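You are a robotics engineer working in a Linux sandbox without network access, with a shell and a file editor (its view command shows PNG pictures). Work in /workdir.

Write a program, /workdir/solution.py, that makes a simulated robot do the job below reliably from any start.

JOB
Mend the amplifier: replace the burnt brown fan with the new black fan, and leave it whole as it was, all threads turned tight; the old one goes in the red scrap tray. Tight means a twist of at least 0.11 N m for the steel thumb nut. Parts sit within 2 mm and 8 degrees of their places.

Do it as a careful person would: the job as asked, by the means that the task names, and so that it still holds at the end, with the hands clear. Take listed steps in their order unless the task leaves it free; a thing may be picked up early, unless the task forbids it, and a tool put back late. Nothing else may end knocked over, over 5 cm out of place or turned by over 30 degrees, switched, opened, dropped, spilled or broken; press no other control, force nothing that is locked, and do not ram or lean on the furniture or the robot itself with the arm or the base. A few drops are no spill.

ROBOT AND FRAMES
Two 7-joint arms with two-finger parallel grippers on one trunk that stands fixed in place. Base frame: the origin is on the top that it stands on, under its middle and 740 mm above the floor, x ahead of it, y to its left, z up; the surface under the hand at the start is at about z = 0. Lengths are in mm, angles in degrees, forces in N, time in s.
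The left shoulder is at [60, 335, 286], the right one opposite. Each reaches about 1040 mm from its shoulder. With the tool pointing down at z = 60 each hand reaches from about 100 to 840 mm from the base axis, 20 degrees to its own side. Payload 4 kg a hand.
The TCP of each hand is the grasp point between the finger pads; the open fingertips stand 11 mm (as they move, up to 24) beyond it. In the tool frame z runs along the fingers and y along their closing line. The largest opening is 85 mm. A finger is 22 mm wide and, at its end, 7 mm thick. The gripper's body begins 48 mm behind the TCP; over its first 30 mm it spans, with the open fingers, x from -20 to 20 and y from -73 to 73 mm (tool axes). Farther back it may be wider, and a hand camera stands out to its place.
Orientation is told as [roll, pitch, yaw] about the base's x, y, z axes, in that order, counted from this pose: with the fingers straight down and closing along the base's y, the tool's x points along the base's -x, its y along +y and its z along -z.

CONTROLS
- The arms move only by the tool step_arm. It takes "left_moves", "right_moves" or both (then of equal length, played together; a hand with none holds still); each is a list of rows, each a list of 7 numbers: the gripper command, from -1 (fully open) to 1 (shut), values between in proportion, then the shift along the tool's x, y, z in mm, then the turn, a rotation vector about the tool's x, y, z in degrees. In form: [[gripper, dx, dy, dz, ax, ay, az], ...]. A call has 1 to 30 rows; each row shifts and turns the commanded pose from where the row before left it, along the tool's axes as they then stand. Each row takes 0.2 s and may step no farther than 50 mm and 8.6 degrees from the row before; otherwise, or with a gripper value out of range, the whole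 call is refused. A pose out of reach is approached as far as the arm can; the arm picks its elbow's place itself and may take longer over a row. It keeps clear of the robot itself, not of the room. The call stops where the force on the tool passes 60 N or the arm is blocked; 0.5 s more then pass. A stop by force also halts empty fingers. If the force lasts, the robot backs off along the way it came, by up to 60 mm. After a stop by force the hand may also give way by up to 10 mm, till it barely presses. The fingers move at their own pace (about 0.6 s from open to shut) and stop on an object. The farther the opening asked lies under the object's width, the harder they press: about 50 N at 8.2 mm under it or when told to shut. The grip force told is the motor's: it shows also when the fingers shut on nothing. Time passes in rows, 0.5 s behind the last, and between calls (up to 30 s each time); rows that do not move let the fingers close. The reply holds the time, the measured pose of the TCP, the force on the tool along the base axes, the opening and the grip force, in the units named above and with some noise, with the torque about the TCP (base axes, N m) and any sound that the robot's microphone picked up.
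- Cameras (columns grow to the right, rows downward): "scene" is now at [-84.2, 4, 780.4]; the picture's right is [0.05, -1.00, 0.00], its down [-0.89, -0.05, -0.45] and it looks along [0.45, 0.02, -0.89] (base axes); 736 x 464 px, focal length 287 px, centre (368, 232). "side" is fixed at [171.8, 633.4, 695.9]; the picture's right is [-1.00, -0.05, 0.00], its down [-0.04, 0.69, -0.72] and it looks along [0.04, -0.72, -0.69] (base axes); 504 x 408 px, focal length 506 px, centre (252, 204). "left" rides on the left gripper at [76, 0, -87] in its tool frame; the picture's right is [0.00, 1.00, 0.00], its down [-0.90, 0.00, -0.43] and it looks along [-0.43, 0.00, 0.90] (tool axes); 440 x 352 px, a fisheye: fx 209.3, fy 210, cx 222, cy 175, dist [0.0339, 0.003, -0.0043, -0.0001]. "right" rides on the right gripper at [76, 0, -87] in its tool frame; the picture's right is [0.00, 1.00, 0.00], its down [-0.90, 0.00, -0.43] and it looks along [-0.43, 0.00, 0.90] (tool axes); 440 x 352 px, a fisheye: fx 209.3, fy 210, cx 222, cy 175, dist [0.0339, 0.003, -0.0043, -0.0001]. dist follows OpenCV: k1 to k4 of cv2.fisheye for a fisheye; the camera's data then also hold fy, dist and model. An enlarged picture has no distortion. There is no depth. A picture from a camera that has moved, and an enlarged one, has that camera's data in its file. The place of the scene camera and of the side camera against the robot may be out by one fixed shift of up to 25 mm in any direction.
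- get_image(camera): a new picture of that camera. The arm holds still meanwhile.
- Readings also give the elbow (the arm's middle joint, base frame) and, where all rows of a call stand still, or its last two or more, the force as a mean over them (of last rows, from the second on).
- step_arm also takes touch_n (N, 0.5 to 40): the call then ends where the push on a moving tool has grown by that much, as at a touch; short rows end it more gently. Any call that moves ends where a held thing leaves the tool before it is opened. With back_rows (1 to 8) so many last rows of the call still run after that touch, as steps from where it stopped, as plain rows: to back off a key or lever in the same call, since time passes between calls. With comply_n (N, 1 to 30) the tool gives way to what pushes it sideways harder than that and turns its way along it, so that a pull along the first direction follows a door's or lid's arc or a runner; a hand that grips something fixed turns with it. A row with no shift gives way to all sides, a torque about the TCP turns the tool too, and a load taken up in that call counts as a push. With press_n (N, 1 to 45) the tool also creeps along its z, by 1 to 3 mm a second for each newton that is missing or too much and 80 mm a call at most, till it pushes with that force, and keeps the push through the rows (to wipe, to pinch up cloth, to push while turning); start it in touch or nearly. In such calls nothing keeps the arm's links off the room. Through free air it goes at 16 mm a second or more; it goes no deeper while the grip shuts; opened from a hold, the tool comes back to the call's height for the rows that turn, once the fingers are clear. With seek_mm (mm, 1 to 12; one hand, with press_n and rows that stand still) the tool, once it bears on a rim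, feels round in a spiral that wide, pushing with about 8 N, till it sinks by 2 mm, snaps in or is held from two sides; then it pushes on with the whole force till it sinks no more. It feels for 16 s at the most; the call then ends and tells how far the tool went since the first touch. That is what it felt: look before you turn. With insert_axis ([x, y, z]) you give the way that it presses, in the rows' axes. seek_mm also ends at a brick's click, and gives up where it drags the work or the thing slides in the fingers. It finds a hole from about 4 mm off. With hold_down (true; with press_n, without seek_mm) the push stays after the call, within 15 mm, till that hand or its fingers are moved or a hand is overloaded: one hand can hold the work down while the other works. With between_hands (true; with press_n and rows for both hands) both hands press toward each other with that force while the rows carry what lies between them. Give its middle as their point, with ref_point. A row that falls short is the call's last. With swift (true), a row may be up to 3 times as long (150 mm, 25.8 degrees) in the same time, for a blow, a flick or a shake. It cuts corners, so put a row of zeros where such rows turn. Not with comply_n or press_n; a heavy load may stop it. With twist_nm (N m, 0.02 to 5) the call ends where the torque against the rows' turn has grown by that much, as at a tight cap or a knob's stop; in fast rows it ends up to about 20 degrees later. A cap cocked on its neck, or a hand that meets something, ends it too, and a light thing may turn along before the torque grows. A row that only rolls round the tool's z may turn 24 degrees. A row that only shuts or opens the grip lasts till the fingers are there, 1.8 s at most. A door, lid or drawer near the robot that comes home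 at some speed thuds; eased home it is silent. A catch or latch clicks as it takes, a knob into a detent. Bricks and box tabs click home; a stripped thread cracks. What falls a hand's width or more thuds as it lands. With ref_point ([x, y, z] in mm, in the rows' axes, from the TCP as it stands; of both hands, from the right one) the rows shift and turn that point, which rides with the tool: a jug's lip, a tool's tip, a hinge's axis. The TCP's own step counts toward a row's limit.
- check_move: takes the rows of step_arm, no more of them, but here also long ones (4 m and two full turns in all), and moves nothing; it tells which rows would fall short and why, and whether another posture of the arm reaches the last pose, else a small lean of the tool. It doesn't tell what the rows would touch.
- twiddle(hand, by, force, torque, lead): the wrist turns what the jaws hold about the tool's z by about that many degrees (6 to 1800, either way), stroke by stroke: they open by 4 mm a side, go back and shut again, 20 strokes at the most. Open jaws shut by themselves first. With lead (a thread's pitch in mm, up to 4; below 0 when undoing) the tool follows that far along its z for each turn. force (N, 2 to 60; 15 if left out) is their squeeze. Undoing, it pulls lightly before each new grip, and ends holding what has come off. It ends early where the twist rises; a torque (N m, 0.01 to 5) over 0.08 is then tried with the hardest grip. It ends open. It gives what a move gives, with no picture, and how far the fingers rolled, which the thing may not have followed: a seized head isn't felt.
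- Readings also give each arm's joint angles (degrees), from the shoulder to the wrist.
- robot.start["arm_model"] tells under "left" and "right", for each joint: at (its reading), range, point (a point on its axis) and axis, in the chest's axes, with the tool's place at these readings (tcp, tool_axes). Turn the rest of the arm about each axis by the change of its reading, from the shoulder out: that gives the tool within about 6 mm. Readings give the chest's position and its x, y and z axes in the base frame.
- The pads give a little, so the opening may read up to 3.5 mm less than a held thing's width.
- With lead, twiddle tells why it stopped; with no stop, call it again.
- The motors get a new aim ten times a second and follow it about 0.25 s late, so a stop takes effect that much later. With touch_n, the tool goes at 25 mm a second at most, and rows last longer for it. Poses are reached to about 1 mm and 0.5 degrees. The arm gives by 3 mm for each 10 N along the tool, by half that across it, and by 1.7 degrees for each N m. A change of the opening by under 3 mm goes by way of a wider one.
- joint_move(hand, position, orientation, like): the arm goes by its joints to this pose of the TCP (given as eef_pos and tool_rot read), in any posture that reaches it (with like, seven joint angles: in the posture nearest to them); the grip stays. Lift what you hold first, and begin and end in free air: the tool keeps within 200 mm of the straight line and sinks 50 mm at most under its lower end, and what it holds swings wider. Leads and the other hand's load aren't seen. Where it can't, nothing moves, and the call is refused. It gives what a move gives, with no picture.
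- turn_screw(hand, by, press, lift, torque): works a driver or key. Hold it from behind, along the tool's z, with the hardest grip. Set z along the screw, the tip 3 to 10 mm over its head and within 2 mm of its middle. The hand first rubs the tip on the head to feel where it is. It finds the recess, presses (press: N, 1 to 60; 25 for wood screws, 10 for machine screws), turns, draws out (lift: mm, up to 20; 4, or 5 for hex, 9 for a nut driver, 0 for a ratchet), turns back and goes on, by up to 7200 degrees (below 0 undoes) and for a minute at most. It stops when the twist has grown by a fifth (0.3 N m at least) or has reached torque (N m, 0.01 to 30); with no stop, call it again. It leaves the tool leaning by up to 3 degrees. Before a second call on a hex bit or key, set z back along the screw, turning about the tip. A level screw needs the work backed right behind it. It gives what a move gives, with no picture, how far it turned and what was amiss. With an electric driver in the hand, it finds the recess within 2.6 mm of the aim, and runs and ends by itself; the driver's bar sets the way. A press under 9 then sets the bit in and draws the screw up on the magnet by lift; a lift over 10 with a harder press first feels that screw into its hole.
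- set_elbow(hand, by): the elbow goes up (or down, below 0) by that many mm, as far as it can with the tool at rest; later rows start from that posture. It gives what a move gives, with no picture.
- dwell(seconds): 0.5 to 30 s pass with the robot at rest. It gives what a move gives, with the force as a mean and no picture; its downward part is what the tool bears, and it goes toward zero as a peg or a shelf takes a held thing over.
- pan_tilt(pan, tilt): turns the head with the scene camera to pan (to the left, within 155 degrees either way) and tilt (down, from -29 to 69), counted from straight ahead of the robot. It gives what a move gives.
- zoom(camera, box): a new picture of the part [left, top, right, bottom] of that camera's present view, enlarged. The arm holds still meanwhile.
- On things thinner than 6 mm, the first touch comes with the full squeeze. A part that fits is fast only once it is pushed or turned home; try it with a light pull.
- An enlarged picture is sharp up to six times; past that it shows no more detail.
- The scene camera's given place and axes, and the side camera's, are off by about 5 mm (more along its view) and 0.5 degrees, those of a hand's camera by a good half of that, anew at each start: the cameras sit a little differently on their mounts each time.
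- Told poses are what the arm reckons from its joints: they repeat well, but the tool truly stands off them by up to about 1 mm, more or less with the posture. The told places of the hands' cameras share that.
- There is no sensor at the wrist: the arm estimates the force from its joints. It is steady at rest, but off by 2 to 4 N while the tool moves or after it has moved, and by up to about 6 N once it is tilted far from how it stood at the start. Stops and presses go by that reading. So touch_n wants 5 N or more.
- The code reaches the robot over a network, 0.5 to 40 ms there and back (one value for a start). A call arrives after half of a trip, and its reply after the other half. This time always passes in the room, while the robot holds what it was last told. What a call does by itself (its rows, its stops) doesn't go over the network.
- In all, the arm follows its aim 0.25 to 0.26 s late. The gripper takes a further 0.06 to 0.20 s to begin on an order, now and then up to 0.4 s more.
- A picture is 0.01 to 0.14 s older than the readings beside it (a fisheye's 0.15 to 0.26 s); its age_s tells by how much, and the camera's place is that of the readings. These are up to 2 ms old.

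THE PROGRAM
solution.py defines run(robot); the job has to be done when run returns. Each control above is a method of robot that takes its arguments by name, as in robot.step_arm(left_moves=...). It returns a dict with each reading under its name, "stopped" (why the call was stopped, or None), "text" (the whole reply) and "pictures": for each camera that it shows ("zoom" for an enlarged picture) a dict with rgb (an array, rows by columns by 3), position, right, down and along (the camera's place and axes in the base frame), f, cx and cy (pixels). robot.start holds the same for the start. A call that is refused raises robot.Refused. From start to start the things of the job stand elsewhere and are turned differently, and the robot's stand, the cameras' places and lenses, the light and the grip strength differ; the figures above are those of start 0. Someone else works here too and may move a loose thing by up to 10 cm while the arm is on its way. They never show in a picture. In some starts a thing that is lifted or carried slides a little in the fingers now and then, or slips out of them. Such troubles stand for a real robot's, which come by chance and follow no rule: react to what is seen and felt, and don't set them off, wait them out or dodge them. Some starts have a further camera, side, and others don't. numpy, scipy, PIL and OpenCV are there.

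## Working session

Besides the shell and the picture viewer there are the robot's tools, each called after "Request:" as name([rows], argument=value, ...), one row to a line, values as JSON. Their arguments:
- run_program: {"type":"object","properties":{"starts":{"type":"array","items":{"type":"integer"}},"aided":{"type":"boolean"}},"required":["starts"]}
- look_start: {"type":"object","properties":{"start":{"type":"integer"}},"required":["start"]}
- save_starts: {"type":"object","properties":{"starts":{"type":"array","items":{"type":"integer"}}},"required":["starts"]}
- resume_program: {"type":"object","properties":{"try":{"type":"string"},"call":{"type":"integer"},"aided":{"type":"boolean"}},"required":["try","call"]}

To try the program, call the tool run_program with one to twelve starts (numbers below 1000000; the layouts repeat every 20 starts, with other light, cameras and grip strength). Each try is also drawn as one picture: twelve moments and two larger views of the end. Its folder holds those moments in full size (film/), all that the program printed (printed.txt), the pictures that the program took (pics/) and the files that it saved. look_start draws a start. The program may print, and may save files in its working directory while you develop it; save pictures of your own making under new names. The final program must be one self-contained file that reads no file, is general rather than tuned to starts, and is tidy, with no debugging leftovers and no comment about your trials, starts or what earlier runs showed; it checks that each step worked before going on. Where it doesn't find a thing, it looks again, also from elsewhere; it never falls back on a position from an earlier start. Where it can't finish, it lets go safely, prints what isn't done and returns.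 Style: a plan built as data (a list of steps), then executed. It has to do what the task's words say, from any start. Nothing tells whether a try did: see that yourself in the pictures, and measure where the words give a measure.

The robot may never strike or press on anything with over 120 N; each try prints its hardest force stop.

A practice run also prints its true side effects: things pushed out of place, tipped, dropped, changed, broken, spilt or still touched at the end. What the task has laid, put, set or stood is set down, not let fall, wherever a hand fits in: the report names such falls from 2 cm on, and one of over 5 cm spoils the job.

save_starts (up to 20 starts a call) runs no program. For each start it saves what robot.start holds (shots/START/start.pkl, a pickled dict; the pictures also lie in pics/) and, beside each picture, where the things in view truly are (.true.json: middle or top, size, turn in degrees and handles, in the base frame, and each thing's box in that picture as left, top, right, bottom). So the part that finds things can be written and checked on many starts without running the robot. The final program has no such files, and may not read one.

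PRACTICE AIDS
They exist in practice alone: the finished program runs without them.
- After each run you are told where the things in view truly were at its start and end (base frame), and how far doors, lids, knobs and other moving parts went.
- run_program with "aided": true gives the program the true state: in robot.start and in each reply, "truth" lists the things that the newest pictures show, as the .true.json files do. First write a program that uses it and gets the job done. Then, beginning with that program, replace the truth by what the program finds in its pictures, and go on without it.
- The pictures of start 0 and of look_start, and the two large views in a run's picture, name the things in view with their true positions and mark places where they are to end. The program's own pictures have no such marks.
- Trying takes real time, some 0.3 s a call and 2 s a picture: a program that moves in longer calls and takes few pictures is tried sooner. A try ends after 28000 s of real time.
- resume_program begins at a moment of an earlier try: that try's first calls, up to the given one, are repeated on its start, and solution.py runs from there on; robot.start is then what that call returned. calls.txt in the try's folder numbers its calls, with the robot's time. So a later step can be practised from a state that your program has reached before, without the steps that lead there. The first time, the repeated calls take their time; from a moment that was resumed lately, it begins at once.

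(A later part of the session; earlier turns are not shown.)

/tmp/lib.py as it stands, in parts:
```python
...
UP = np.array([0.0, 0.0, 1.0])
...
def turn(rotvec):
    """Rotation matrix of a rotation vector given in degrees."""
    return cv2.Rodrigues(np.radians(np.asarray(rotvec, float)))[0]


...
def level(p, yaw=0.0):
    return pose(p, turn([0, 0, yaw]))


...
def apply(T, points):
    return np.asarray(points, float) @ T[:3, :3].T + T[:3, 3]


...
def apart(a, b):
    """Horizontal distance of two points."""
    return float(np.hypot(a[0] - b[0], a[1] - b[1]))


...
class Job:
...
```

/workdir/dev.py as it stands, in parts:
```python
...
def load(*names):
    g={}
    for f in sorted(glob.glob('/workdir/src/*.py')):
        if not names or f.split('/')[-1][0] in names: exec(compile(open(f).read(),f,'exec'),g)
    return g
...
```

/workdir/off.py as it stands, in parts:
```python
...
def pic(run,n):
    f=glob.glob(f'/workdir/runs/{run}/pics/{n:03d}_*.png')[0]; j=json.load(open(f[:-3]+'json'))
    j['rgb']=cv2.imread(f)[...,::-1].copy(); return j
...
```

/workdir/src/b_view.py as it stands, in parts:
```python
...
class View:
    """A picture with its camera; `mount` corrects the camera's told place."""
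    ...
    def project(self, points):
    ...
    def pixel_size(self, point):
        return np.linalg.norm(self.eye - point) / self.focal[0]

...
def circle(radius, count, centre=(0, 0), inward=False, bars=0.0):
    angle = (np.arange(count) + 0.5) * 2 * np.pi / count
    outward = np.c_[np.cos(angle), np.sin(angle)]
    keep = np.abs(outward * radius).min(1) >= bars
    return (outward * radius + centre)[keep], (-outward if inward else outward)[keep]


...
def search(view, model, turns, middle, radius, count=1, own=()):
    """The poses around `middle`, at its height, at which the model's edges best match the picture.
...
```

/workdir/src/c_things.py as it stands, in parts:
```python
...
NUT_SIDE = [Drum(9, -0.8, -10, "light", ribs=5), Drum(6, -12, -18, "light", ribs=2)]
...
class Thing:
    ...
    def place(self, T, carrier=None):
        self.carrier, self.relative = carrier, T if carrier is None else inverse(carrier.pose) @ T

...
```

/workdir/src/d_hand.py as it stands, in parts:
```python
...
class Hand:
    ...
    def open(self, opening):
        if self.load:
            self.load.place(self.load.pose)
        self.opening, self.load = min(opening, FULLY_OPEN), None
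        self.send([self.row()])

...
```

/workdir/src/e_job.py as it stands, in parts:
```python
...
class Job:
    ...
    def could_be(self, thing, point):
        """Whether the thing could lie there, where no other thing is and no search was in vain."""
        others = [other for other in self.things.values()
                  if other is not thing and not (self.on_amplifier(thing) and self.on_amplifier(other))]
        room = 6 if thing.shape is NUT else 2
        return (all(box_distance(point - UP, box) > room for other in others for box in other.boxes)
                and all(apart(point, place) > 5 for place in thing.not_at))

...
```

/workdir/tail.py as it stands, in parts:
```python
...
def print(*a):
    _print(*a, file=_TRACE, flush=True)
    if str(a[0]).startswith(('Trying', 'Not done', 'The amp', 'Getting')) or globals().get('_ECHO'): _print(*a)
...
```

```bash
cd /workdir; sed -n 1,400p src/e_job.py
```

```text
# ---------------------------------------------------------------- the job

PRESS, FIRM_PRESS = 2.5, 9.0  # mm that the hand bears down on a loose and a seated nut, so that the amplifier stays put
STROKE, FIRM_STROKE = 2 * SPIN_LIMIT, 130.0  # degrees
GRASP_LEAN, RELEASE_LEAN = 35.0, 47.0  # how far the hand may lean with its camera under it, and over it
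NUDGES = [(0, 0), *circle(1.0, 5)[0]]  # mm beside the aim at which a hole is tried on its stud


class Job:
    def __init__(self, robot):
        self.robot = robot
        self.hands = [Hand(robot, "right"), Hand(robot, "left")]
        self.hand = None
        fan_seat = level((0, 0, OLD_FAN.height))
        guard_seat = raised(fan_seat, GUARD.height)
        self.amplifier = Thing("amplifier", AMPLIFIER)
        self.tray = Thing("scrap tray", TRAY)
        self.old_fan = Thing("old fan", OLD_FAN, fan_seat)
        self.new_fan = Thing("new fan", NEW_FAN, fan_seat)
        self.guard = Thing("guard", GUARD, guard_seat)
        self.nuts = [Thing(f"{which} nut", NUT, guard_seat @ level((*stud, NUT.height)))
                     for which, stud in zip(("first", "second"), STUDS)]
        self.things = {thing.name: thing for thing in
                       (self.amplifier, self.tray, self.old_fan, self.new_fan, self.guard, *self.nuts)}
        for part in (self.old_fan, self.guard, *self.nuts):
            part.carrier, part.relative = self.amplifier, part.seat
        self.ground = 5.0  # the height of what the amplifier stands on; a guess until it is felt
        self.ground_felt = False

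    @property
    def cruise(self):
        """The TCP's height at which hand and load clear the whole amplifier and whatever may lie on it."""
        strays = [thing.position[2] + 45 for thing in self.things.values() if thing.loose]
        return max([self.ground + (123 if self.ground_felt else 145), *np.minimum(strays, self.ground + 155)])

    def on_amplifier(self, thing):
        return thing is self.amplifier or thing.carrier is self.amplifier

    def at_amplifier(self, thing):
        """Whether the thing is over the amplifier or close enough to touch it."""
        extent = np.add(AMPLIFIER.solids[0][1], thing.shape.radius)
        return all(np.abs(apply(inverse(self.amplifier.pose), thing.position))[:2] < extent[:2])

    def obstacles(self, *but):
        return [box for thing in self.things.values() if thing not in but for box in thing.boxes]

    def cover(self, thing):
        """The boxes, in the thing's frame, of the parts that are mounted together with it."""
        seats = {part: np.eye(4) if part is self.amplifier else part.relative
                 for part in self.things.values() if self.on_amplifier(part)}
        return [(inverse(seats[thing]) @ seat, *solid) for part, seat in seats.items()
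                if thing in seats and part is not thing for solid in part.shape.solids]

    def candidates(self, view, thing, guess, radius, count=1, leeway=None):
        """Where the picture suggests the thing around a guess, up to `leeway` higher or lower; the best first."""
        if leeway is None:
            leeway = 21 if np.allclose(view.camera, view.told) else 0 if thing.shape is NUT else 7
        middle, turns = guess[:3, 3], thing.shape.turns(guess[:3, :3])
        model = [*thing.shape.edges, *thing.shape.hints]
        found = [pair for lift in range(-leeway, leeway + 1, 7)
                 for pair in search(view, model, turns, middle + lift * UP, radius, count, self.cover(thing))]
        best, distinct = [], 0.1 * radius / view.pixel_size(middle)
        for merit, T in sorted(found, key=lambda pair: -pair[0]):
            if all(apart(view.project(T[:3, 3]), view.project(other[:3, 3])) > distinct for _, other in best):
                best.append((merit, T))
        return best[:count]

    def clearance(self, T, gap, *but):
        points = apply(T, hand_outline(gap))
        return min(box_distance(points, box).min() for box in self.obstacles(*but))

    # -- choosing and preparing a hand

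    def use_hand(self, *points):
        """Brings in a hand that reaches all these points, the one at work if it does."""
        if self.hand and (self.hand.load or all(self.hand.reaches(point) for point in points)):
            return self.hand
        able = [hand for hand in self.hands if all(hand.reaches(point) for point in points)]
        if not able:
            raise OutOfReach("no hand reaches the place")
        for other in self.hands:
            if other is not able[0]:
                self.park(other)
        self.hand = able[0]
        self.hand.swing_to([*self.amplifier.position[:2], self.cruise + 70], SPIN_LIMIT)
        return self.hand

    def park(self, hand):
        hand.rise(self.cruise + 100)
        hand.swing_to([380, 450 * hand.outward, self.cruise + 190], -90 * hand.outward)
        if hand is self.hand:
            self.hand = None

    def ready_hand(self, *points):
        hand = self.use_hand(*points)
        if hand.mount is None:
            self.calibrate(hand)
        return hand

    def calibrate(self, hand):
        """Finds where the camera truly sits: there, its views from all round agree."""
        self.locate(self.amplifier, hand)
        stack = [thing for thing in self.things.values() if self.on_amplifier(thing) and thing.shape is not NUT]
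        mark = max(stack, key=lambda thing: thing.position[2])
        middle, low, sightings = mark.position, self.amplifier.position[2] + 85, []
        for spin, rise in ((130, 0), (45, 35), (-45, 0), (-130, 35)):
            hand.travel(hand.at([*middle[:2], low + rise], spin), low)
            T, view = self.sight(hand, mark, 22)
            if T is None:
                raise Trouble(f"the {mark} wasn't seen from all sides")
            sightings.append((view.told, inverse(view.camera) @ T))
        above = mark.position[2] - self.amplifier.position[2] + AMPLIFIER.height
        if not self.ground_felt:
            self.ground = self.feel_height(hand, solve_mount(sightings, None)[1], 16) - above
            self.ground_felt = True
        hand.mount, T = solve_mount(sightings, self.ground + above)
        self.amplifier.place(level([*T[:2, 3], self.ground + AMPLIFIER.height], yaw_of(self.amplifier.pose)))

    def feel_height(self, hand, T, leeway):
        """Touches the top face at T with shut fingers, held clear of the nuts, and tells its height."""
        hand.open(0)
        yaw = yaw_of(self.amplifier.pose)
        target = self.handiest(hand, [level(T[:3, 3] + fingertip(0) * UP, yaw + way) for way in (-45, 135)])
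        hand.travel(raised(target, leeway), self.cruise)
        touched = hand.feel(raised(target, -leeway), 1.5)
        height = hand.position[2] - fingertip(0)
        hand.rise(self.cruise)
        if not touched:
            raise Trouble("the fingers felt nothing where they should")
        return height

    def handiest(self, hand, poses, gap=None, *but):
        """Of these poses of the hand, one in reach with room around it and little roll from the present one."""
        def cost(T):
            spin = hand.spin_at(T)
            room = 15 if gap is None else self.clearance(T, gap, *but)
            return (abs(spin - hand.spin) + 0.5 * abs(spin) + 1000 * (abs(spin) > SPIN_LIMIT)
                    + 30 * max(0, 15 - room))
        return self.first_in_reach(hand, sorted(poses, key=cost))

    def first_in_reach(self, hand, poses):
        for T in poses:
            if hand.can_travel(T, self.cruise):
                return T
        raise OutOfReach(f"the {hand.side} hand can't get there")

    # -- finding things

    def hover(self, hand, point, spin=None):
        """Puts the hand's camera over the point, with the fingers and their load beside it."""
        if not hand.load and hand.opening < 60:
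            hand.rise(self.cruise)
            hand.opening = FULLY_OPEN
        aside = 50 if hand.load and hand.load.shape is not NUT else 30
        spins = (np.clip(hand.spin, -SPIN_LIMIT, SPIN_LIMIT) if spin is None else spin, 0, -110, 110)
        backs = [apply(hand.at([*point[:2], self.cruise], spin), (aside, 0, 0)) for spin in spins]
        hand.travel(self.first_in_reach(hand, map(hand.at, backs, spins)), self.cruise)

    def face(self, hand, shape, T, spin):
        """Hovers where the camera has a good view of a thing at T, even of a flat one that leans steeply."""
        if tilt_of(T) < 25 or not shape.flat:
            return self.hover(hand, T[:3, 3], spin)
        point = apply(T, 70 * UP)
        inward = level(point, np.degrees(np.arctan2(-T[1, 2], -T[0, 2])))
        return self.hover(hand, point, np.clip(hand.spin_at(inward), -SPIN_LIMIT, SPIN_LIMIT))

    def sight(self, hand, thing, radius, guess=None):
        """One close look for the thing within `radius` of a guess, or of where it is thought to be."""
        shape, guess = thing.shape, thing.pose if guess is None else guess
        view = hand.close_view(guess[:3, 3], shape.radius + radius)
        if hand.load:
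            view.hidden_by += hand.load.boxes
        T, score = (self.match_nut if shape is NUT else self.match)(view, thing, guess, radius)
        self.note(thing, view, T, score)
        if score < shape.agree or shape.tint and not shape.tint[1](*view.tint(apply(T, shape.tint[0]))):
            return None, view
        return thing.like_before(T), view

    def match(self, view, thing, guess, radius):
        """The pose near the guess that suits the picture best, and the share of the edges that agree."""
        shape, best = thing.shape, (None, 0.0)
        guesses = [T for _, T in self.candidates(view, thing, guess, radius, 3)]
        for lean in range(0, shape.leans + 1, 9):
            if lean == 0:
                starts = guesses + [guess]
            elif lean == 9 or best[1] < 0.85:
                starts = [pose(G[:3, 3], turn((*way, 0)) @ G[:3, :3])
                          for G in guesses[:1 + (lean > 9)] for way in circle(lean, 2 * lean // 3)[0]]
            else:
                break
            fits = [fit(view, shape.edges, G, shape.slack, self.cover(thing), shape.tolerance) for G in starts]
            best = max([best, *fits], key=lambda pair: pair[1])
        return best

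    def match_nut(self, view, nut, guess, radius):
        """The same for a nut, which may stand or have fallen over; a fallen one shows fewer of its edges."""
        foot = np.array([*guess[:2, 3], NUT.foot(guess)])
        standing = self.match(view, nut, level(foot + NUT.height * UP), radius)
        if standing[1] > 0.87:
            return standing
        fallen = fit_fallen_nut(view, foot + NUT.width / 2 * UP, radius + 8)
        return fallen if fallen[1] > standing[1] - 0.1 else standing

    def note(self, *_):
        pass

    def locate(self, thing, hand=None, spin=None):
        """Looks at the thing from close by, searching for it if it isn't where it was."""
        for guess, radius in self.places_to_look(thing, hand):
            with suppress(OutOfReach):
                seeker = hand or self.ready_hand(guess[:3, 3])
                for _ in range(2):
                    self.face(seeker, thing.shape, guess, spin)
                    T, _ = self.sight(seeker, thing, radius, guess)
                    if T is None:
                        break
                    if apart(T[:3, 3], guess[:3, 3]) < 12:
                        return thing.place(T)
                    guess = T
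        thing.not_at.clear()
        raise Trouble(f"the {thing} wasn't found")

    def locate_part(self, thing):
        """Finds a part that has come off; one that has fallen into its place counts as mounted."""
        self.locate(thing)
        seen = inverse(self.amplifier.pose) @ thing.pose
        under = [part for part in (self.old_fan, self.new_fan) if self.on_amplifier(part)]
        square = yaw_of(seen) - wrap(yaw_of(seen), 90)
        if (thing.shape is not NUT and len(under) == (thing is self.guard) and abs(yaw_of(seen) - square) < 5
                and np.linalg.norm(seen[:3, 3] - thing.seat[:3, 3]) < 3 and tilt_of(seen) < 4):
            thing.carrier, thing.relative = self.amplifier, thing.seat @ level((0, 0, 0), square)

    def places_to_look(self, thing, hand):
        """Guesses, each with a radius: where the thing was, what wide pictures suggest, against the amplifier."""
        last, yaw, middle = thing.position, yaw_of(thing.pose), self.amplifier.position[:2]
        if last[2] < self.ground + 95 and not thing.not_at:
            yield thing.pose, 22
        for offset in [(0, 0), *circle(150, 6)[0]]:
            point = np.array([*(last[:2] + offset), self.ground + thing.shape.height])
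            with suppress(OutOfReach):
                seeker = hand or self.hand
                self.hover(seeker, point)
                view = seeker.wide_view()
                found = self.candidates(view, thing, level(point, yaw), 150, 12)
                if thing.shape.flat and apart(point, middle) < 160:
                    found += self.candidates(view, thing, level([*middle, point[2] + 49], yaw), 100, 12, 35)
                found.sort(key=lambda pair: -pair[0])
                yield from [(T, 22) for merit, T in found if merit > 0.2 and self.could_be(thing, T[:3, 3])][:3]
        for (x, y), lean in product(circle(1.0, 8)[0], (40, 65)) if thing.shape.flat else ():
            yield pose([*(middle + (60 * x, 60 * y)), self.ground + 28], turn((-lean * y, lean * x, 0))), 32

    def could_be(self, thing, point):
        """Whether the thing could lie there, where no other thing is and no search was in vain."""
        others = [other for other in self.things.values()
                  if other is not thing and not (self.on_amplifier(thing) and self.on_amplifier(other))]
        room = 6 if thing.shape is NUT else 2
        return (all(box_distance(point - UP, box) > room for other in others for box in other.boxes)
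                and all(apart(point, place) > 5 for place in thing.not_at))

    def survey(self):
        """Finds the amplifier, the new fan and the tray roughly with the head camera, then the amplifier exactly."""
        wanted = (self.amplifier, self.new_fan, self.tray)
        for pan in (None, 0, 25, -25):
            if pan is not None:
                for hand in self.hands:
                    self.park(hand)
                self.robot.pan_tilt(pan=pan, tilt=60)
            view = View(self.robot.get_image(camera="scene")["pictures"]["scene"])
            for thing in wanted:
                for merit, T in self.candidates(view, thing, level((380, 0, self.ground + thing.shape.height)), 450, 1, 0):
                    if merit > 0.5:
                        thing.place(T)
            if all(thing.relative is not None for thing in wanted):
                break
        else:
            raise Trouble("not seen: " + ", ".join(str(thing) for thing in wanted if thing.relative is None))
        rough = self.amplifier.position
        hand = self.use_hand(rough)
        for _, T in self.candidates(hand.wide_view(), self.amplifier, self.amplifier.pose, 140):
            self.amplifier.place(T)
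        self.ready_hand(rough)
        shift = self.amplifier.position - rough
        for thing in (self.new_fan, self.tray) * bool(np.linalg.norm(shift) < 45):
            thing.place(level(shift) @ thing.pose)

    def locate_amplifier(self, hand, spin=None):
        self.locate(self.amplifier, hand, spin)
        T, felt = self.amplifier.pose, self.ground + AMPLIFIER.height
        self.amplifier.place(level([*T[:2, 3], felt if abs(T[2, 3] - felt) < 4 else T[2, 3]], yaw_of(T)))

    def free_spot(self, hand):
        """A pose for the load near the amplifier and in easy reach, where the ground is bare and flat."""
        thing, middle = hand.load, np.array([*self.amplifier.position[:2], self.ground])
        others = [other for other in self.things.values() if other.loose]
        tried = []
        for spin in (None, 0, -120, 120):
            if spin is not None:
                self.hover(hand, middle, spin)
            view = hand.wide_view()
            view.hidden_by += self.obstacles()
            points, bare = bare_ground(view, middle)
            spots = points[bare > thing.shape.room]
            stretch = np.maximum(np.linalg.norm((spots - hand.shoulder)[:, :2], axis=1) - 550, 0)
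            for spot in spots[np.argsort(np.linalg.norm(spots - middle, axis=1) + 0.5 * stretch)]:
                crowded = any(apart(spot, other.position) < other.shape.room + thing.shape.radius + 5 for other in others)
                if crowded or apart(spot, middle) < 120 or any(apart(spot, other) < 30 for other in tried):
                    continue
                for goal in resting_poses(hand, spot) if hand.reaches(spot) else ():
                    target = goal @ inverse(thing.relative)
                    if self.clearance(target, thing.shape.width + 14, thing) > 10:
                        tried.append(spot)
                        if hand.can_travel(target, self.cruise):
                            return goal
        raise Trouble(f"there is no free place for the {thing}")

    # -- picking up and setting down

    def grasp_pose(self, thing, yaw=0.0):
        shape = thing.shape
        return thing.pose @ level((0, 0, fingertip(shape.width) - shape.depth), yaw)

    def straddle(self, hand, thing, target, opening):
        """Brings the open fingers down on both sides of the thing, after a last look at it."""
        hand.opening = opening
        over = level((0, 0, thing.shape.depth + 4))
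        hand.travel(target @ over, self.cruise)
        mark = self.amplifier if self.on_amplifier(thing) else thing
        T, _ = self.sight(hand, mark, 8)
        if T is None or apart(T[:3, 3], mark.position) > 2.5:
            raise Trouble(f"the {mark} is no longer where it was")
        hand.settle(target @ over)
        if hand.feel(target, 3.0, TOUCH + 2):
            thing.not_by.append(target)
            raise Trouble(f"the fingers met something on their way down to the {thing}")

    def feel_ground(self, hand, nut, target, opening):
        """Brings the open fingers down on both sides of a loose nut until they feel the ground, then a little up."""
        hand.opening = opening
        hand.travel(raised(target, NUT.height + 4), self.cruise)
        touched = hand.feel(raised(target, -20), 3.0)
        ground = apply(hand.pose, hand_outline(hand.gap))[:, 2].min()
        if not touched or ground > self.ground + 9:
            nut.not_at.append(nut.position)
            raise Trouble(f"the fingers didn't feel the ground beside the {nut}")
        if nut.fallen:
            nut.place(raised(nut.pose, ground - NUT.foot(nut.pose)))
            hand.move(raised(hand.pose, 2), 3.0)
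        else:
            nut.place(level([*hand.position[:2], ground + NUT.height], yaw_of(hand.pose)))
            hand.move(self.grasp_pose(nut), 3.0)

    def centre(self, hand, nut):
        """Pinches a standing nut and turns the hand, so that the grip crosswise has the nut on the hand's axis.

        Tells whether there was room for that.
        """
        roll, opening = -90 if hand.spin > 0 else 90, hand.opening
        if min(self.clearance(self.grasp_pose(nut, share * roll), opening, nut) for share in (0.5, 1)) < 1:
            return False
        self.pinch(hand, nut)
        hand.open(opening)
        nut.place(level([*hand.position[:2], nut.position[2]], yaw_of(hand.pose)))
        hand.move(self.grasp_pose(nut, roll))
        hand.settle(self.grasp_pose(nut, roll))
        return True

    def pinch(self, hand, thing):
        if not hand.shut(thing.shape.width):
            thing.not_by.append(hand.pose)
            if thing.shape is NUT:
                thing.not_at.append(thing.position)
            raise Trouble(f"the fingers closed to {hand.gap:.0f} mm on what should be the {thing}")

    def take(self, hand, thing):
        """Grips the thing; the pads square it and draw it to their middle."""
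        self.pinch(hand, thing)
        held = inverse(hand.pose) @ thing.pose
        square = yaw_of(held) - wrap(yaw_of(held), 90)
        thing.carrier, hand.load = hand, thing
        thing.relative = pose(held[:3, 3] * (1, 0, 1), turn(lean_of(held) * (0, 1, 0)) @ turn((0, 0, square)))
        thing.not_at, thing.not_by = [], []

    def choose_grasp(self, hand, thing):
        """A pose and an opening for the hand: by the thing's middle and leaning with it, as far as room and reach allow."""
        shape, tilt = thing.shape, tilt_of(thing.pose)
        depth, yaws = (NUT_SIDE_DEPTH, [0]) if thing.fallen else (shape.depth, np.arange(0, 360, shape.symmetry or 30))
        shifts = (0, 6, 12, 18) if shape.flat else (0,)

        def fits(T, opening, room):
            eye = apply(inverse(thing.pose) @ T, hand.lens_place[:3, 3] + 20 * UP)
            closing = min(self.clearance(T, gap, thing) for gap in np.arange(shape.width, opening, 4))
            return (self.clearance(T, opening, thing) > room and closing > -1 and (unit(eye)[2] > 0.55 or thing.fallen)
                    and apply(T, hand_outline(opening))[:, 2].min() > shape.foot(thing.pose) - 1.5
                    and not any(same_grasp(T, other) for other in thing.not_by))

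        for share, room, shift, spare in product((1, 0.5, 0), (2, -1), shifts, (14, 7)):
            upright = turn(unit(lean_of(thing.pose)) * (share * min(tilt, GRASP_LEAN) - tilt))
            tips = [thing.pose @ level((0, 0, -depth), yaw) @ level((along, 0, 0))
```

```bash
cd /workdir; sed -n 401,800p src/e_job.py; cat src/f_plan.py
```

```text
                    for yaw in yaws for along in {shift, -shift}]
            poses = [pose(T[:3, 3], upright @ T[:3, :3]) @ level((0, 0, fingertip(shape.width))) for T in tips]
            if thing.fallen and share == 0:
                poses.append(poses[0] @ level((0, 0, 0), 180))
            opening = shape.width + spare
            with suppress(OutOfReach):
                return self.handiest(hand, [T for T in poses if fits(T, opening, room)], opening, thing), opening
        thing.not_by.clear()
        raise Trouble(f"the fingers can't get at the {thing}")

    def pick_up(self, thing, *goals):
        """Takes a thing that was just seen lying loose, with a hand that also reaches the goals."""
        hand = self.ready_hand(thing.position, *goals)
        (self.feel_ground if thing.shape is NUT else self.straddle)(hand, thing, *self.choose_grasp(hand, thing))
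        ready = thing.shape is not NUT or not thing.fallen and self.centre(hand, thing)
        self.take(hand, thing)
        hand.move(raised(hand.pose, 12), 6.0)
        hand.rise(self.cruise)
        if not ready:
            self.put_aside(hand)
            raise Trouble(f"the {thing} has to stand in the open first")
        return hand

    def check_hold(self, hand, slack=LOOSE_HOLD):
        """Looks how the load sits in the fingers; tells whether that was made out.

        The farther a pose lies from the known one, the more of the edges have to speak for it.
        """
        thing, shape = hand.load, hand.load.shape
        before = thing.pose
        view = hand.close_view(thing.position, shape.radius + 10)
        fits = []
        for tip, down in product((0, -10, 10, -20, 20), (0, 3, 6, -3, 9)):
            guess = pose(before[:3, 3] - down * hand.pose[:3, 2], turn(hand.pose[:3, 1] * tip) @ before[:3, :3])
            T, score = fit(view, shape.held or shape.edges, guess, slack, (), shape.tolerance)
            change = inverse(before) @ T
            fits.append((score - 0.01 * (tilt_of(change) + np.linalg.norm(change[:3, 3])), score, T))
            if fits[-1][0] > 0.82:
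                break
        _, score, T = max(fits, key=lambda entry: entry[0])
        self.note(thing, view, T, score)
        if score < shape.agree - 0.05:
            return False
        thing.place(thing.like_before(T), hand)
        return True

    def insist_on_hold(self, hand, tip):
        """Sets the load down, to be taken anew, if it hangs too low or tipped by over `tip` in the fingers."""
        thing = hand.load
        seen = self.check_hold(hand, thing.shape.held_slack)
        depth = fingertip(hand.gap) + thing.relative[2, 3]
        if not seen or depth < 0.33 * thing.shape.depth or tilt_of(thing.relative) > tip:
            self.put_aside(hand)
            raise Trouble(f"the {thing} had shifted in the fingers")

    def set_down(self, hand, goal, leeway=8.0):
        """Lowers the load until it stands, and lets go."""
        thing = hand.load
        target = goal @ inverse(thing.relative)
        hand.travel(raised(target, leeway), self.cruise)
        if not hand.feel(raised(target, -30)):
            raise Trouble(f"the {thing} found no ground")
        hand.open(thing.shape.width + 9)
        hand.move(raised(hand.pose, thing.shape.depth + 4), 6.0)
        hand.rise(self.cruise)

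    def put_aside(self, hand):
        self.check_hold(hand)
        self.set_down(hand, self.free_spot(hand))

    # -- taking the amplifier apart

    def lift_off(self, thing, *goals):
        """Draws the guard or a fan straight up off the studs."""
        hand = self.ready_hand(self.amplifier.position, *goals)
        self.locate_amplifier(hand)
        target = self.handiest(hand, [raised(self.grasp_pose(thing, yaw), 0.7) for yaw in (0, 90, 180, 270)])
        self.straddle(hand, thing, target, thing.shape.width + 12)
        seat = thing.relative
        self.take(hand, thing)
        hand.move(raised(hand.pose, STUD_HEIGHT + thing.shape.height - seat[2, 3] + 5), 5.0)
        if not self.amplifier_stayed(hand):
            hand.feel(target)
            hand.open(thing.shape.width + 12)
            thing.carrier, thing.relative = self.amplifier, seat
            raise Trouble(f"the amplifier came up with the {thing}")
        hand.rise(self.cruise)
        return hand

    def amplifier_stayed(self, hand):
        T, _ = self.sight(hand, self.amplifier, 8)
        return T is not None and abs(T[2, 3] - self.ground - AMPLIFIER.height) < 3 and tilt_of(T) < 4

    def thread_left(self, nut):
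        """How many degrees the nut is from its seat."""
        return (nut.relative[2, 3] - nut.seat[2, 3]) * 360 / PITCH

    def stud_grasp(self, hand, nut, spin):
        """The hand's pose at a nut on its stud, with the fingertips clear of the guard."""
        lift = max(0.0, nut.seat[2, 3] + 2 - nut.relative[2, 3])
        return hand.at(self.grasp_pose(nut)[:3, 3] + lift * UP, spin)

    def reach_for_nut(self, nut, spin):
        hand = self.ready_hand(self.amplifier.position)
        self.locate_amplifier(hand, spin)
        self.straddle(hand, nut, self.stud_grasp(hand, nut, spin), NUT.width + 14)
        return hand

    def stroke(self, hand, nut, angle, press=PRESS):
        """Grips the nut on its stud as hard as the fingers can, bears down on it, turns it and follows its thread.

        Tells how far the hand sank besides: pads that slip round a tight nut also slide down it.
        """
        start = self.stud_grasp(hand, nut, -angle / 2)
        hand.opening = NUT.width + 9
        if abs(hand.spin_at(start) - hand.spin) > 5:
            hand.roll_to(hand.spin_at(start))
        rows = hand.rows_to(start, 2.0)
        hand.opening = 0.0
        stopped = hand.send(rows + [hand.row(), hand.row((0, 0, -press))])
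        height, lead = hand.position[2], PITCH * angle / 360
        if stopped or hand.send(hand.roll_rows(angle, lead)):
            raise Trouble(f"the hand was stopped while it turned the {nut}")
        sunk = height + lead - hand.position[2]
        hand.send([hand.row((0, 0, press - sunk))])
        if abs(hand.gap - NUT.width) > 3:
            nut.place(nut.pose)
            raise Trouble(f"the {nut} isn't on its stud")
        nut.relative = raised(nut.relative, max(lead, nut.seat[2, 3] - nut.relative[2, 3]))
        return sunk

    def unscrew(self, nut):
        hand = self.reach_for_nut(nut, -SPIN_LIMIT)
        for spare in (100, 600, 1100):
            self.stroke(hand, nut, STROKE)
            while self.thread_left(nut) < THREAD_TURN + spare:
                self.stroke(hand, nut, STROKE)
            held = hand.pose
            hand.move(raised(held, 8), 3.0)
            if self.amplifier_stayed(hand):
                nut.place(hand.pose @ level((0, 0, NUT.depth - fingertip(NUT.width))), hand)
                hand.load = nut
                hand.rise(self.cruise)
                return hand
            hand.move(held, 3.0)
        raise Trouble(f"the {nut} doesn't come off")

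    def take_off(self, thing):
        """Takes a nut or the guard off the amplifier and lays it clear of it."""
        if thing.loose:
            self.locate_part(thing)
        if thing.carrier is self.amplifier:
            (self.unscrew if thing.shape is NUT else self.lift_off)(thing)
        elif thing.loose and self.at_amplifier(thing):
            self.pick_up(thing)
        if self.hand.load:
            self.put_aside(self.hand)
            self.locate_part(thing)
        if self.at_amplifier(thing):
            raise Trouble(f"the {thing} doesn't lie clear of the amplifier")

    def in_tray(self, thing):
        inside = apply(inverse(self.tray.pose), thing.position)
        return np.abs(inside[:2]).max() < 25 and inside[2] < 10

    def scrap(self, thing):
        """Lays the thing in the tray, unless it is seen to lie there."""
        if not self.hand.load:
            self.locate(self.tray)
        if thing.loose:
            self.locate_part(thing)
            if self.in_tray(thing):
                return
        if not self.hand.load:
            (self.pick_up if thing.loose else self.lift_off)(thing, self.tray.position)
        hand = self.hand
        self.locate(self.tray, hand)
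        self.check_hold(hand)
        floor = self.tray.pose @ level((0, 0, thing.shape.height - 18))
        goals = [floor @ level((0, 0, 0), yaw) @ inverse(thing.relative) for yaw in (0, 90, 180, 270)]
        self.set_down(hand, self.handiest(hand, goals) @ thing.relative, 12.0)
        self.locate(thing)
        if not self.in_tray(thing):
            raise Trouble(f"the {thing} doesn't lie in the tray")

    # -- putting it together

    def fit_on(self, thing):
        """Threads the new fan or the guard down the studs."""
        if thing.loose:
            self.locate_part(thing)
        if thing.loose:
            self.pick_up(thing, self.amplifier.position)
        if self.hand.load:
            hand = self.hand
            seats = [thing.seat @ level((0, 0, 0), yaw) for yaw in (0, 90, 180, 270)]
            poses = [self.amplifier.pose @ seat @ inverse(thing.relative) for seat in seats]
            as_it_was = thing is self.guard and abs(hand.spin_at(poses[0])) < SPIN_LIMIT
            best = poses[0] if as_it_was else self.handiest(hand, poses)
            seat = next(seat for seat, T in zip(seats, poses) if T is best)
            self.locate_amplifier(hand, hand.spin_at(best))
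            self.insist_on_hold(hand, 8)
            goal = self.amplifier.pose @ seat
            target, clear = goal @ inverse(thing.relative), STUD_HEIGHT + thing.shape.height - seat[2, 3] + 6
            hand.travel(raised(target, clear), self.cruise)
            for offset in NUDGES:
                over = hand.touch_down(target @ level((*offset, 0)), clear, 2.0) - target[2, 3]
                self.note(thing, "over", over)
                if over < clear - 12:
                    break
                hand.move(raised(hand.pose, clear - over))
            if over > 1.5:
                self.check_hold(hand)
            short = thing.position[2] - goal[2, 3]
            self.note(thing, "short", thing.position - goal[:3, 3])
            if short > 2.5:
                raise Trouble(f"the {thing} stopped {short:.0f} mm over its seat")
            hand.open(thing.shape.width + 12)
            thing.carrier, thing.relative = self.amplifier, seat
            hand.rise(self.cruise)
        self.check_seated(self.hand, thing)

    def check_seated(self, hand, thing):
        self.locate_amplifier(hand)
        T, _ = self.sight(hand, thing, 6)
        if T is None or apart(T[:3, 3], thing.position) > 2 or abs(T[2, 3] - thing.position[2]) > 3:
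            raise Trouble(f"the {thing} isn't seen in its place")

    def find_stud(self, hand, target):
        """Rests the nut's rim on the stud's tip, then feels for the place where it sinks lower than that."""
        beside = target @ level((0, 4, 0))
        hand.travel(raised(beside, 9), self.cruise)
        tip = hand.touch_down(beside, 9, 1.5)
        for offset in NUDGES:
            hand.move(raised(hand.pose, 3))
            sunk = tip - hand.touch_down(target @ level((*offset, 0)), tip + 3 - target[2, 3], 1.0)
            self.note(hand.load, "sunk", np.r_[sunk, tip - target[2, 3], apply(inverse(target), hand.position)[:2]])
            if sunk > 1.2:
                return
            if sunk < -1.2:
                break
        nut = hand.load
        hand.rise(self.cruise)
        self.put_aside(hand)
        raise Trouble(f"the {nut} didn't find its stud")

    def start_thread(self, nut):
        """Sets the nut on its stud and gives it a first turn, about its foot."""
        if nut.loose:
            self.locate(nut)
            self.pick_up(nut, self.amplifier.position)
        hand = self.hand
        self.locate_amplifier(hand, SPIN_LIMIT)
        self.insist_on_hold(hand, 4)
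        start = raised(nut.seat, PITCH * THREAD_TURN / 360)
        mouth = apply(self.amplifier.pose @ start, -NUT.height * UP)
        foot = apply(nut.relative, -NUT.height * UP)
        self.find_stud(hand, hand.at(mouth, SPIN_LIMIT) @ level(-foot))
        angle, count = 250, 30
        hand.send([hand.row((0, 0, -(1 + PITCH * angle / 360) / count), (0, 0, -angle / count))] * count,
                  ref_point=[float(v) for v in POINTING_DOWN @ foot])
        hand.load = None
        nut.carrier, nut.relative = self.amplifier, raised(start, -PITCH * angle / 360)
        return hand

    def screw_on(self, nut):
        hand = self.reach_for_nut(nut, SPIN_LIMIT) if nut.carrier is self.amplifier else self.start_thread(nut)
        while self.thread_left(nut) > 200:
            self.stroke(hand, nut, -min(self.thread_left(nut) - 100, STROKE))
        self.tighten(hand, nut)

    def tighten(self, hand, nut):
        """Turns the nut on until the pads, at their hardest grip, have slipped round it in two strokes running."""
        held = 0
        for _ in range(10):
            sunk = self.stroke(hand, nut, -FIRM_STROKE, FIRM_PRESS)
            self.note(nut, "firm", np.r_[sunk, hand.reading[hand.side + "_wrist_torque"][2], hand.reading[hand.side + "_wrist_force"][2]])
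            held = held + 1 if sunk > 1.6 else 0
            if held == 2:
                break
        else:
            raise Trouble(f"the {nut} doesn't get tight")
        hand.open(NUT.width + 9)
        hand.rise(self.cruise)
        self.locate_amplifier(hand)
        proud = self.feel_height(hand, nut.pose, 5) - nut.position[2]
        self.note(nut, "proud", proud)
        if proud > 1.5:
            raise Trouble(f"the {nut} is tight {proud:.1f} mm over its seat")

    def inspect(self):
        """Looks that the guard still sits in its place and the old fan lies in the tray."""
        self.check_seated(self.ready_hand(self.amplifier.position), self.guard)
        self.scrap(self.old_fan)

    # -- getting clear

    def back_off(self):
        """Takes the hand straight up, with the elbow raised; it lets go of anything but its load."""
        hand = self.hand
        if hand:
            if not hand.load:
                hand.open(max(hand.gap + 8, hand.opening))
            hand.lift_elbow()
            hand.rise(self.cruise, 8.0)

    def withdraw(self):
        if self.hand and self.hand.load:
            self.put_aside(self.hand)
        if self.hand:
            self.hand.rise(self.cruise + 120)


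def resting_poses(hand, spot):
    """Poses in which the hand's load may be let go on a spot: level, or so nearly that it falls level.

    A load that hangs too steeply for that stays as it is, turned so that a leaning hand can take it next.
    """
    thing = hand.load
    aslant, ahead = tilt_of(thing.relative), yaw_of(hand.at(spot, 0))
    if aslant < 15:
        lean, yaws = aslant, [yaw_of(hand.pose)]
    elif aslant < RELEASE_LEAN + 15:
        lean, yaws = min(aslant, RELEASE_LEAN), [ahead, ahead + 50, ahead - 50]
    else:
        lean, yaws = 0.0, [ahead + 100, ahead - 100]
    turns = [turn((0, 0, yaw)) @ turn(-lean * unit(lean_of(thing.relative))) @ thing.relative[:3, :3] for yaw in yaws]
    return [pose(spot - thing.shape.foot(pose(R=R)) * UP, R) for R in turns]


def same_grasp(T, other):
    """Whether two poses of a hand put its fingers in the same places."""
    change = inverse(T) @ other
    return np.linalg.norm(change[:3, 3]) < 3 and abs(wrap(yaw_of(change), 180)) < 10


def solve_mount(sightings, height):
    """The camera's correction, and the mark's pose, that make all sightings of the mark agree.

    sightings: (the camera's told pose, the mark's pose in the camera); height: the mark's, if known.
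    """
    def poses(q):
        mount = pose(q[:3], turn(q[3:]))
        return mount, [told @ mount @ seen for told, seen in sightings]

    def misses(q):
        marks = poses(q)[1]
        places = np.array([T[:3, 3] for T in marks])
        leans = np.array([lean_of(T) for T in marks])
        anchor = 0.0 if height is None else places[:, 2].mean() - height
        return np.r_[(places - places.mean(0)).ravel() / 0.15, (leans - leans.mean(0)).ravel() / 0.2,
                     anchor / 0.1, q[:3] / 3.0, q[3:] / 0.4]

    mount, marks = poses(least_squares(misses, np.zeros(6)).x)
    if np.ptp([T[:3, 3] for T in marks], axis=0).max() > 2:
        raise Trouble("the views of the amplifier don't agree")
    yaw = yaw_of(marks[0]) + np.mean([wrap(yaw_of(T) - yaw_of(marks[0])) for T in marks])
    return mount, level(np.mean([T[:3, 3] for T in marks], axis=0), yaw)


def bare_ground(view, middle, cell=2.5):
    """Points of the ground around `middle`, and how far from each it stays plain and pale."""
    points, seen, rgb, slopes = view.plan(middle, 240, cell)
    inner = cv2.erode(seen.astype(np.uint8), np.ones((3, 3))) > 0
    light = rgb.mean(2)
    plain = inner & (light > 0.55 * np.median(light[inner])) & (np.ptp(rgb, axis=2) < 0.45 * light)
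    for name in ("light", "yellow"):
        slope = np.abs(slopes[name])
        plain &= slope < max(0.06 if name == "light" else 0.018, 4 * np.median(slope[inner]))
    return points, cell * cv2.distanceTransform(np.pad(plain, 1).astype(np.uint8), cv2.DIST_L2, 5)[1:-1, 1:-1]


# ---------------------------------------------------------------- the plan

PLAN = [
    # (what it is called, the action, the things that it works on)
    ("find the things", Job.survey),
    ("undo the first nut", Job.take_off, "first nut"),
    ("undo the second nut", Job.take_off, "second nut"),
    ("lift off the guard", Job.take_off, "guard"),
    ("lay the old fan in the scrap tray", Job.scrap, "old fan"),
    ("fit the new fan", Job.fit_on, "new fan"),
    ("put the guard back", Job.fit_on, "guard"),
    ("screw the first nut tight", Job.screw_on, "first nut"),
    ("screw the second nut tight", Job.screw_on, "second nut"),
    ("look the work over", Job.inspect),
]
LAST_STEP = ("get the hands empty and clear", Job.withdraw)  # taken however far the plan got
TRIES = 8


def attempt(job, action, *things):
    """Runs an action; tells what went wrong, if anything. No error may leave the hand in the work."""
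    try:
        action(job, *things)
    except Exception as error:
        return str(error) if isinstance(error, Trouble) else repr(error)
    return None


def carry_out(job, title, action, *names):
    """Takes a step of the plan, again after trouble; tells whether it is done."""
    for _ in range(TRIES):
        trouble = attempt(job, action, *(job.things[name] for name in names))
        if trouble is None:
            return True
        print(f"Trying to {title}: {trouble}.")
        attempt(job, Job.back_off)
    return False


def run(robot):
    job, undone = Job(robot), list(PLAN)
    while undone and carry_out(job, *undone[0]):
        undone.pop(0)
    if not carry_out(job, *LAST_STEP):
        undone.append(LAST_STEP)
    print("Not done: " + "; ".join(step[0] for step in undone) + "." if undone else "The amplifier is mended.")
```

```bash
cd /workdir; cat t16.py; echo ------; cat off.py; echo ------; cat t17.py; echo -----; cat tail.py; echo -----; cat x6.py; echo ----; cat sub.py show.sh; ls runs | tail -30
```

```text
from off import *
start=pickle.load(open('shots/15/start.pkl','rb'))
class R: pass
r=R(); r.start=start; job=Job(r); job.ground=7; nut=job.nuts[1]; nut.place(level((0,0,25)))
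job.amplifier.place(level((330,18,45),0)); job.tray.place(level((320,-193,32))); job.old_fan.place(level((320,-190,34)))
ims=[]
for n in (532,535,561,568,577,393,415):
    v=View(pic('038_start95',n),pose((0,0,0))); ray=v.camera[:3,:3]@np.r_[(v.size/2-v.centre)/v.focal,1]; mid=v.eye+ray*(16-v.eye[2])/ray[2]; mid[2]=25
    T,s=job.match_nut(v,nut,level(mid),22); F,f=fit_fallen_nut(v,mid-9*UP,30); print(n,'%.2f'%s,has_fallen(NUT,T),'fallen %.2f'%f,F[:3,3],F[:3,2],F[2,0].round(2),np.round(v.tint(apply(T,NUT.tint[0])),2))
    im=draw(v,NUT_SIDE,F,s=1.1); c=(v.project(apply(F,(0,0,-9)))*1.1).astype(int); im=np.pad(im,((95,95),(95,95),(0,0))); ims.append(im[c[1]:c[1]+190,c[0]:c[0]+190])
cv2.imwrite('/tmp/o.png',np.hstack(ims)[...,::-1])
for n,true in ((409,(247,-149)),(420,(247,-149)),(438,(247,-149)),(523,(247,-149)),(565,(297,140))):
    v=View(pic('038_start95',n)); c=[(m,T) for m,T in job.candidates(v,nut,level((277,-98,25) if n<560 else (297,140,25)),150,12) if job.could_be(nut,T[:3,3])]
    print(n,[(round(m,2),int(apart(T[:3,3],true))) for m,T in c[:5]])
------
import sys, json, glob, pickle, numpy as np, cv2
exec(''.join(open(f).read() for f in sorted(glob.glob('/workdir/src/*.py'))))
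np.set_printoptions(precision=2, suppress=True, linewidth=200)
def pic(run,n):
    f=glob.glob(f'/workdir/runs/{run}/pics/{n:03d}_*.png')[0]; j=json.load(open(f[:-3]+'json'))
    j['rgb']=cv2.imread(f)[...,::-1].copy(); return j
def draw(view,model,T,im=None,col=(0,255,0),s=2):
    if im is None: im=cv2.resize(np.clip(view.rgb,0,255).astype(np.uint8),None,fx=s,fy=s)
    eye=apply(inverse(T),view.eye)
    for e in model:
        for p in view.project(apply(T,e.seen_from(eye)[0])): cv2.circle(im,tuple(int(round(v)) for v in (p+0.5)*s-0.5),2,col,-1)
    return im
------
from off import *
ims=[]
for n,c,a in ((535,(248.09,-143.88),(0.25,0.97)),(561,(298.2,145.1),(-.07,1)),(577,(298.49,144.66),(-.09,1))):
    v=View(pic('038_start95',n),pose((0,0,-4))); a=unit(np.r_[a,0.]); b=np.cross(UP,a)
    s,t=np.meshgrid(np.arange(-16,12,1/16),np.arange(-12,12,1/16))
    P=np.r_[c,15.75]+s[...,None]*a+t[...,None]*b
    im=cv2.remap(v.rgb,v.project(P).astype(np.float32),None,cv2.INTER_CUBIC); im=np.clip((im-30)*1.6,0,255).astype(np.uint8)
    for k in range(-16,12,2): cv2.line(im,((k+16)*16,0),((k+16)*16,14 if k%10 else 30),(0,255,0))
    for k in range(-12,12,2): cv2.line(im,(0,(k+12)*16),(14 if k%10 else 30,(k+12)*16),(0,255,0))
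    ims.append(im); print(n,(v.eye-np.r_[c,15.75])@a,(v.eye-np.r_[c,15.75])@b,v.eye[2])
cv2.imwrite('/tmp/o.png',np.hstack(ims)[...,::-1])
import re
sc=[float(m) for f in glob.glob('runs/0[23][189]_start*/trace.txt') for m in re.findall(r'nut score ([0-9.]+)',open(f).read())]
print(len(sc),np.sort(sc)[:25])
-----


# ======== development tail (never in the final program)
import pickle as _pk, time as _time
np.set_printoptions(precision=2, suppress=True, linewidth=220)
_LOG = []
_TRACE = open('trace.txt', 'w'); _print = print
def print(*a):
    _print(*a, file=_TRACE, flush=True)
    if str(a[0]).startswith(('Trying', 'Not done', 'The amp', 'Getting')) or globals().get('_ECHO'): _print(*a)
_NAMES = {"amplifier": ("amplifier heat sink", 2), "scrap tray": ("red scrap tray", 11), "old fan": ("burnt brown fan", 10), "new fan": ("new black fan", 10),
          "guard": ("grey fan guard", 4), "first nut": ("steel thumb nut", 9), "second nut": ("steel thumb nut", 9)}
class _Proxy:
    def __init__(s, robot):
        s._r = robot; s.truth = []; s.time = 0; s.calls = 0; s.last = None; s.start = robot.start; s.Refused = robot.Refused
    def __getattr__(s, n):
        f = getattr(s._r, n)
        def call(**k):
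            r = f(**k); s.calls += 1
            s.time = r.get('time', s.time)
            if r.get('pictures'):
                s.truth = r.get('truth') or []; s.last = list(r['pictures'].values())[0]
            extra = [l for l in r['text'].split('\n') if l and not l.startswith(('right_', 'chest', 'head', 'left_', 'time', 'right joints allow', 'left joints allow'))]
            if extra and n not in ('zoom', 'get_image') and not (n == 'check_move' and 'every row' in r['text']) and not (k.get('touch_n') and 'force on the tool' in extra[0] and len(extra) == 1):
                print('  #%d %.0fs %s: %s' % (s.calls, s.time, n, ' | '.join(extra)[:260]))
            return r
        return call
def _note(job, thing, *a):
    R = job.robot; head = '  #%d %.0fs %s' % (R.calls, R.time, thing)
    if isinstance(a[0], str):
        print(head, a[0], np.round(a[1], 2))
        return
    view, T, score = a
    name, up = _NAMES[thing.name]
    c = [t for t in R.truth if t['name'] == name and 'centre' in t]
    t = min(c, key=lambda t: np.linalg.norm(np.array(t['centre']) - (thing.position if T is None else T[:3, 3]))) if c else None
    s = head + (' HELD' if isinstance(thing.carrier, Hand) else '') + ' score %.2f' % score
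    if T is not None:
        s += ' at %s yaw %.1f tilt %.1f' % (T[:3, 3], yaw_of(T), tilt_of(T))
        if isinstance(thing.carrier, Hand):
            d = inverse(thing.carrier.pose) @ T; s += ' inhand %s %s' % (d[:3, 3], lean_of(d)[:2])
        if t: s += ' ERR %s yaw %.1f (true tilt %s)' % (apply(T, (0, 0, -up)) - t['centre'], wrap(yaw_of(T) - t['yaw'], 90), t['tilt'])
    print(s)
    _LOG.append(dict(name=thing.name, pic=R.last, mount=inverse(view.told) @ view.camera, told=view.told, hidden=view.hidden_by, expected=thing.pose, T=T, score=score, truth=t, call=R.calls,
                     held=thing.carrier.pose if isinstance(thing.carrier, Hand) else None))
Job.note = _note
_wide = Hand.wide_view
def _w(h):
    v = _wide(h); R = h.robot
    _LOG.append(dict(name='wide', pic=R.last, mount=inverse(v.told) @ v.camera, told=v.told, hidden=v.hidden_by, truths=R.truth, call=R.calls, held=None, T=None, truth=None, score=0))
    return v
Hand.wide_view = _w
_settle = Hand.settle
def _s(h, target):
    c = h.robot.calls; m0 = inverse(h.pose) @ target; _settle(h, target); m = inverse(h.pose) @ target
    if 0: print('     settle %d: %s %s -> %s %s j %s' % (h.robot.calls - c, m0[:3, 3], rotvec(m0[:3, :3]), m[:3, 3], rotvec(m[:3, :3]), h.reading[h.side + '_joint angles']))
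Hand.settle = _s
_run = run
def _wrap(title, action):
    def go(job, *a):
        print('== %s  #%d %.0fs' % (title, job.robot.calls, job.robot.time))
        return action(job, *a)
    return go
PLAN[:] = [(s[0], _wrap(s[0], s[1]), *s[2:]) for s in PLAN]
def run(robot):
    t0 = _time.process_time(); P = _Proxy(robot)
    try: _run(P)
    finally:
        _pk.dump(_LOG, open('log.pkl', 'wb')); print('cpu %.0f' % (_time.process_time() - t0))
-----
def _truth(job,thing):
    r=job.robot.get_image(camera='scene')
    c=[t for t in r['truth'] if t['name']==_NAMES[thing.name][0]]
    a=[t for t in r['truth'] if t['name']=='amplifier heat sink']
    return ' '.join('%s yaw %s tilt %s;'%(np.subtract(t['centre'],[*job.amplifier.position[:2],0]).round(),t['yaw'],t['tilt']) for t in c)
def _drop(job,thing,rng,spread):
    hand=job.hand; a=job.amplifier.position
    off=rng.uniform(-spread,spread,2); pace=rng.choice([1,1,12,30]); w=rng.uniform(0,6.28); d=np.array([np.cos(w),np.sin(w),0])
    p0=np.array([*(a[:2]+off),job.cruise])
    hand.travel(hand.at(p0-d*pace*2.5,rng.uniform(-100,100)),job.cruise)
    rows=hand.rows_to(level(d*pace*5)@hand.pose,pace)
    hand.opening=thing.shape.width+12; hand.load=None
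    for r in rows[1:]: r[0]=hand.row()[0]
    hand.send(rows); thing.place(thing.pose); hand.send([hand.row()]*6)
    job.back_off(); hand.travel(hand.at(hand.position+(0,-120,0),0),job.cruise)
    print('DROP',thing,'pace',pace,'at',off.round(),'->',_truth(job,thing))
def _try(job,action,thing,n=4):
    for k in range(n):
        t=attempt(job,action,thing)
        if t is None: return True
        print('Trying',action.__name__,thing,':',t); attempt(job,Job.back_off)
    print('FAILED',action.__name__,thing,_truth(job,thing)); return False
def _exp(robot):
    rng=np.random.default_rng(int(abs(sum(robot.start['right_eef_pos'])*10))+_SEED)
    job=Job(robot); job.survey()
    for nut in job.nuts:
        if not _try(job,Job.take_off,nut): return
    thing=job.guard
    for k in range(10):
        if not _try(job,Job.lift_off,thing): return
        t=attempt(job,_drop,thing,rng,(12,25,12,35,18)[k%5])
        if t: print('Trying drop:',t); attempt(job,Job.back_off)
        if not _try(job,Job.fit_on,thing,6): return
        print('RECOVERED',thing)
    for action,thing in ((Job.take_off,job.guard),(Job.scrap,job.old_fan),(Job.fit_on,job.new_fan),(Job.fit_on,job.guard),(Job.screw_on,job.nuts[0])):
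        if not _try(job,action,thing): return
    print('The amp: experiment done')
_run=_exp
_SEED=1
----
def sub(path, pairs):
    s=open(path).read()
    for a,b in pairs:
        assert s.count(a)==1,(path,s.count(a),a)
        s=s.replace(a,b)
    open(path,'w').write(s)
def between(path,a,b,new):
    s=open(path).read(); i=s.index(a); j=s.index(b,i) if b else len(s)
    open(path,'w').write(s[:i]+new+s[j:])
#!/bin/bash
f=/workdir/runs/$1/trace.txt; [ -f $f ] || f=/workdir/runs/$1/printed.txt
grep -v -e '^\. \. ' -e '^\.\.\.\.' -e '^$' $f | sed -e 's/  */ /g' -e 's/amplifier/amp/' -e 's/score //' -e 's/(true tilt \([0-9]*\))/tt\1/' -e 's/\[ /[/g' | cut -c1-${2:-200}
030_start66
030_start69
030_start72
031_start1
031_start10
031_start22
031_start25
031_start48
031_start72
032_start66
032_start69
032_start72
034_start69
035_start66
036_start66
037_start72
038_start84
038_start85
038_start86
038_start87
038_start88
038_start89
038_start90
038_start91
038_start92
038_start93
038_start94
038_start95
039_start88
039_start95
```

```bash
cd /workdir; cat > t18.py <<'E'
from off import *
import time
start=pickle.load(open('shots/15/start.pkl','rb'))
class R: pass
r=R(); r.start=start; job=Job(r); job.ground=7; nut=job.nuts[1]; nut.place(level((0,0,25)))
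job.amplifier.place(level((330,18,45),0)); job.tray.place(level((320,-193,32))); job.old_fan.place(level((320,-190,34)))
ims=[]
for n,true in ((409,(247,-149)),(420,(247,-149)),(438,(247,-149)),(523,(247,-149)),(565,(297,140))):
    v=View(pic('038_start95',n)); t=time.time()
    mid=np.array((277,-98,16) if n<560 else (297,140,16),float)
    turns = [turn((0, 0, yaw)) @ turn((0, -90, 0)) for yaw in range(0, 360, 20)]
    c=[(m,T) for m,T in search(v,NUT_SIDE,turns,mid,150,12) if job.could_be(nut,T[:3,3]+9*UP)]
    print(n,'%.1f'%(time.time()-t),[(round(m,2),int(apart(apply(T,(0,0,-9)),true))) for m,T in c[:6]], v.pixel_size(np.r_[true,16]))
    im=np.clip(v.rgb,0,255).astype(np.uint8).copy(); p=v.project(np.r_[true,16]); cv2.circle(im,tuple(int(x) for x in p),25,(0,255,0),1)
    for i,(m,T) in enumerate(c[:4]): cv2.putText(im,str(i),tuple(int(x) for x in v.project(T[:3,3])),0,0.5,(255,255,0),1)
    ims.append(im)
ims.append(0*ims[0])
cv2.imwrite('/tmp/o.png',np.vstack([np.hstack(ims[:3]),np.hstack(ims[3:])])[...,::-1])
E
python3 t18.py
```

```text
409 0.3 [(0.26, 67), (0.24, 93), (0.22, 78), (0.21, 66)] 1.067846480918369
420 0.3 [(0.3, 185), (0.26, 118), (0.26, 195), (0.25, 86)] 1.216389854369737
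438 0.3 [(0.27, 191)] 1.2135229534044631
523 0.3 [(0.27, 102), (0.2, 71), (0.19, 93)] 1.0108041805508634
565 0.3 [(0.26, 5), (0.22, 141), (0.2, 144)] 0.9907030172324264
```

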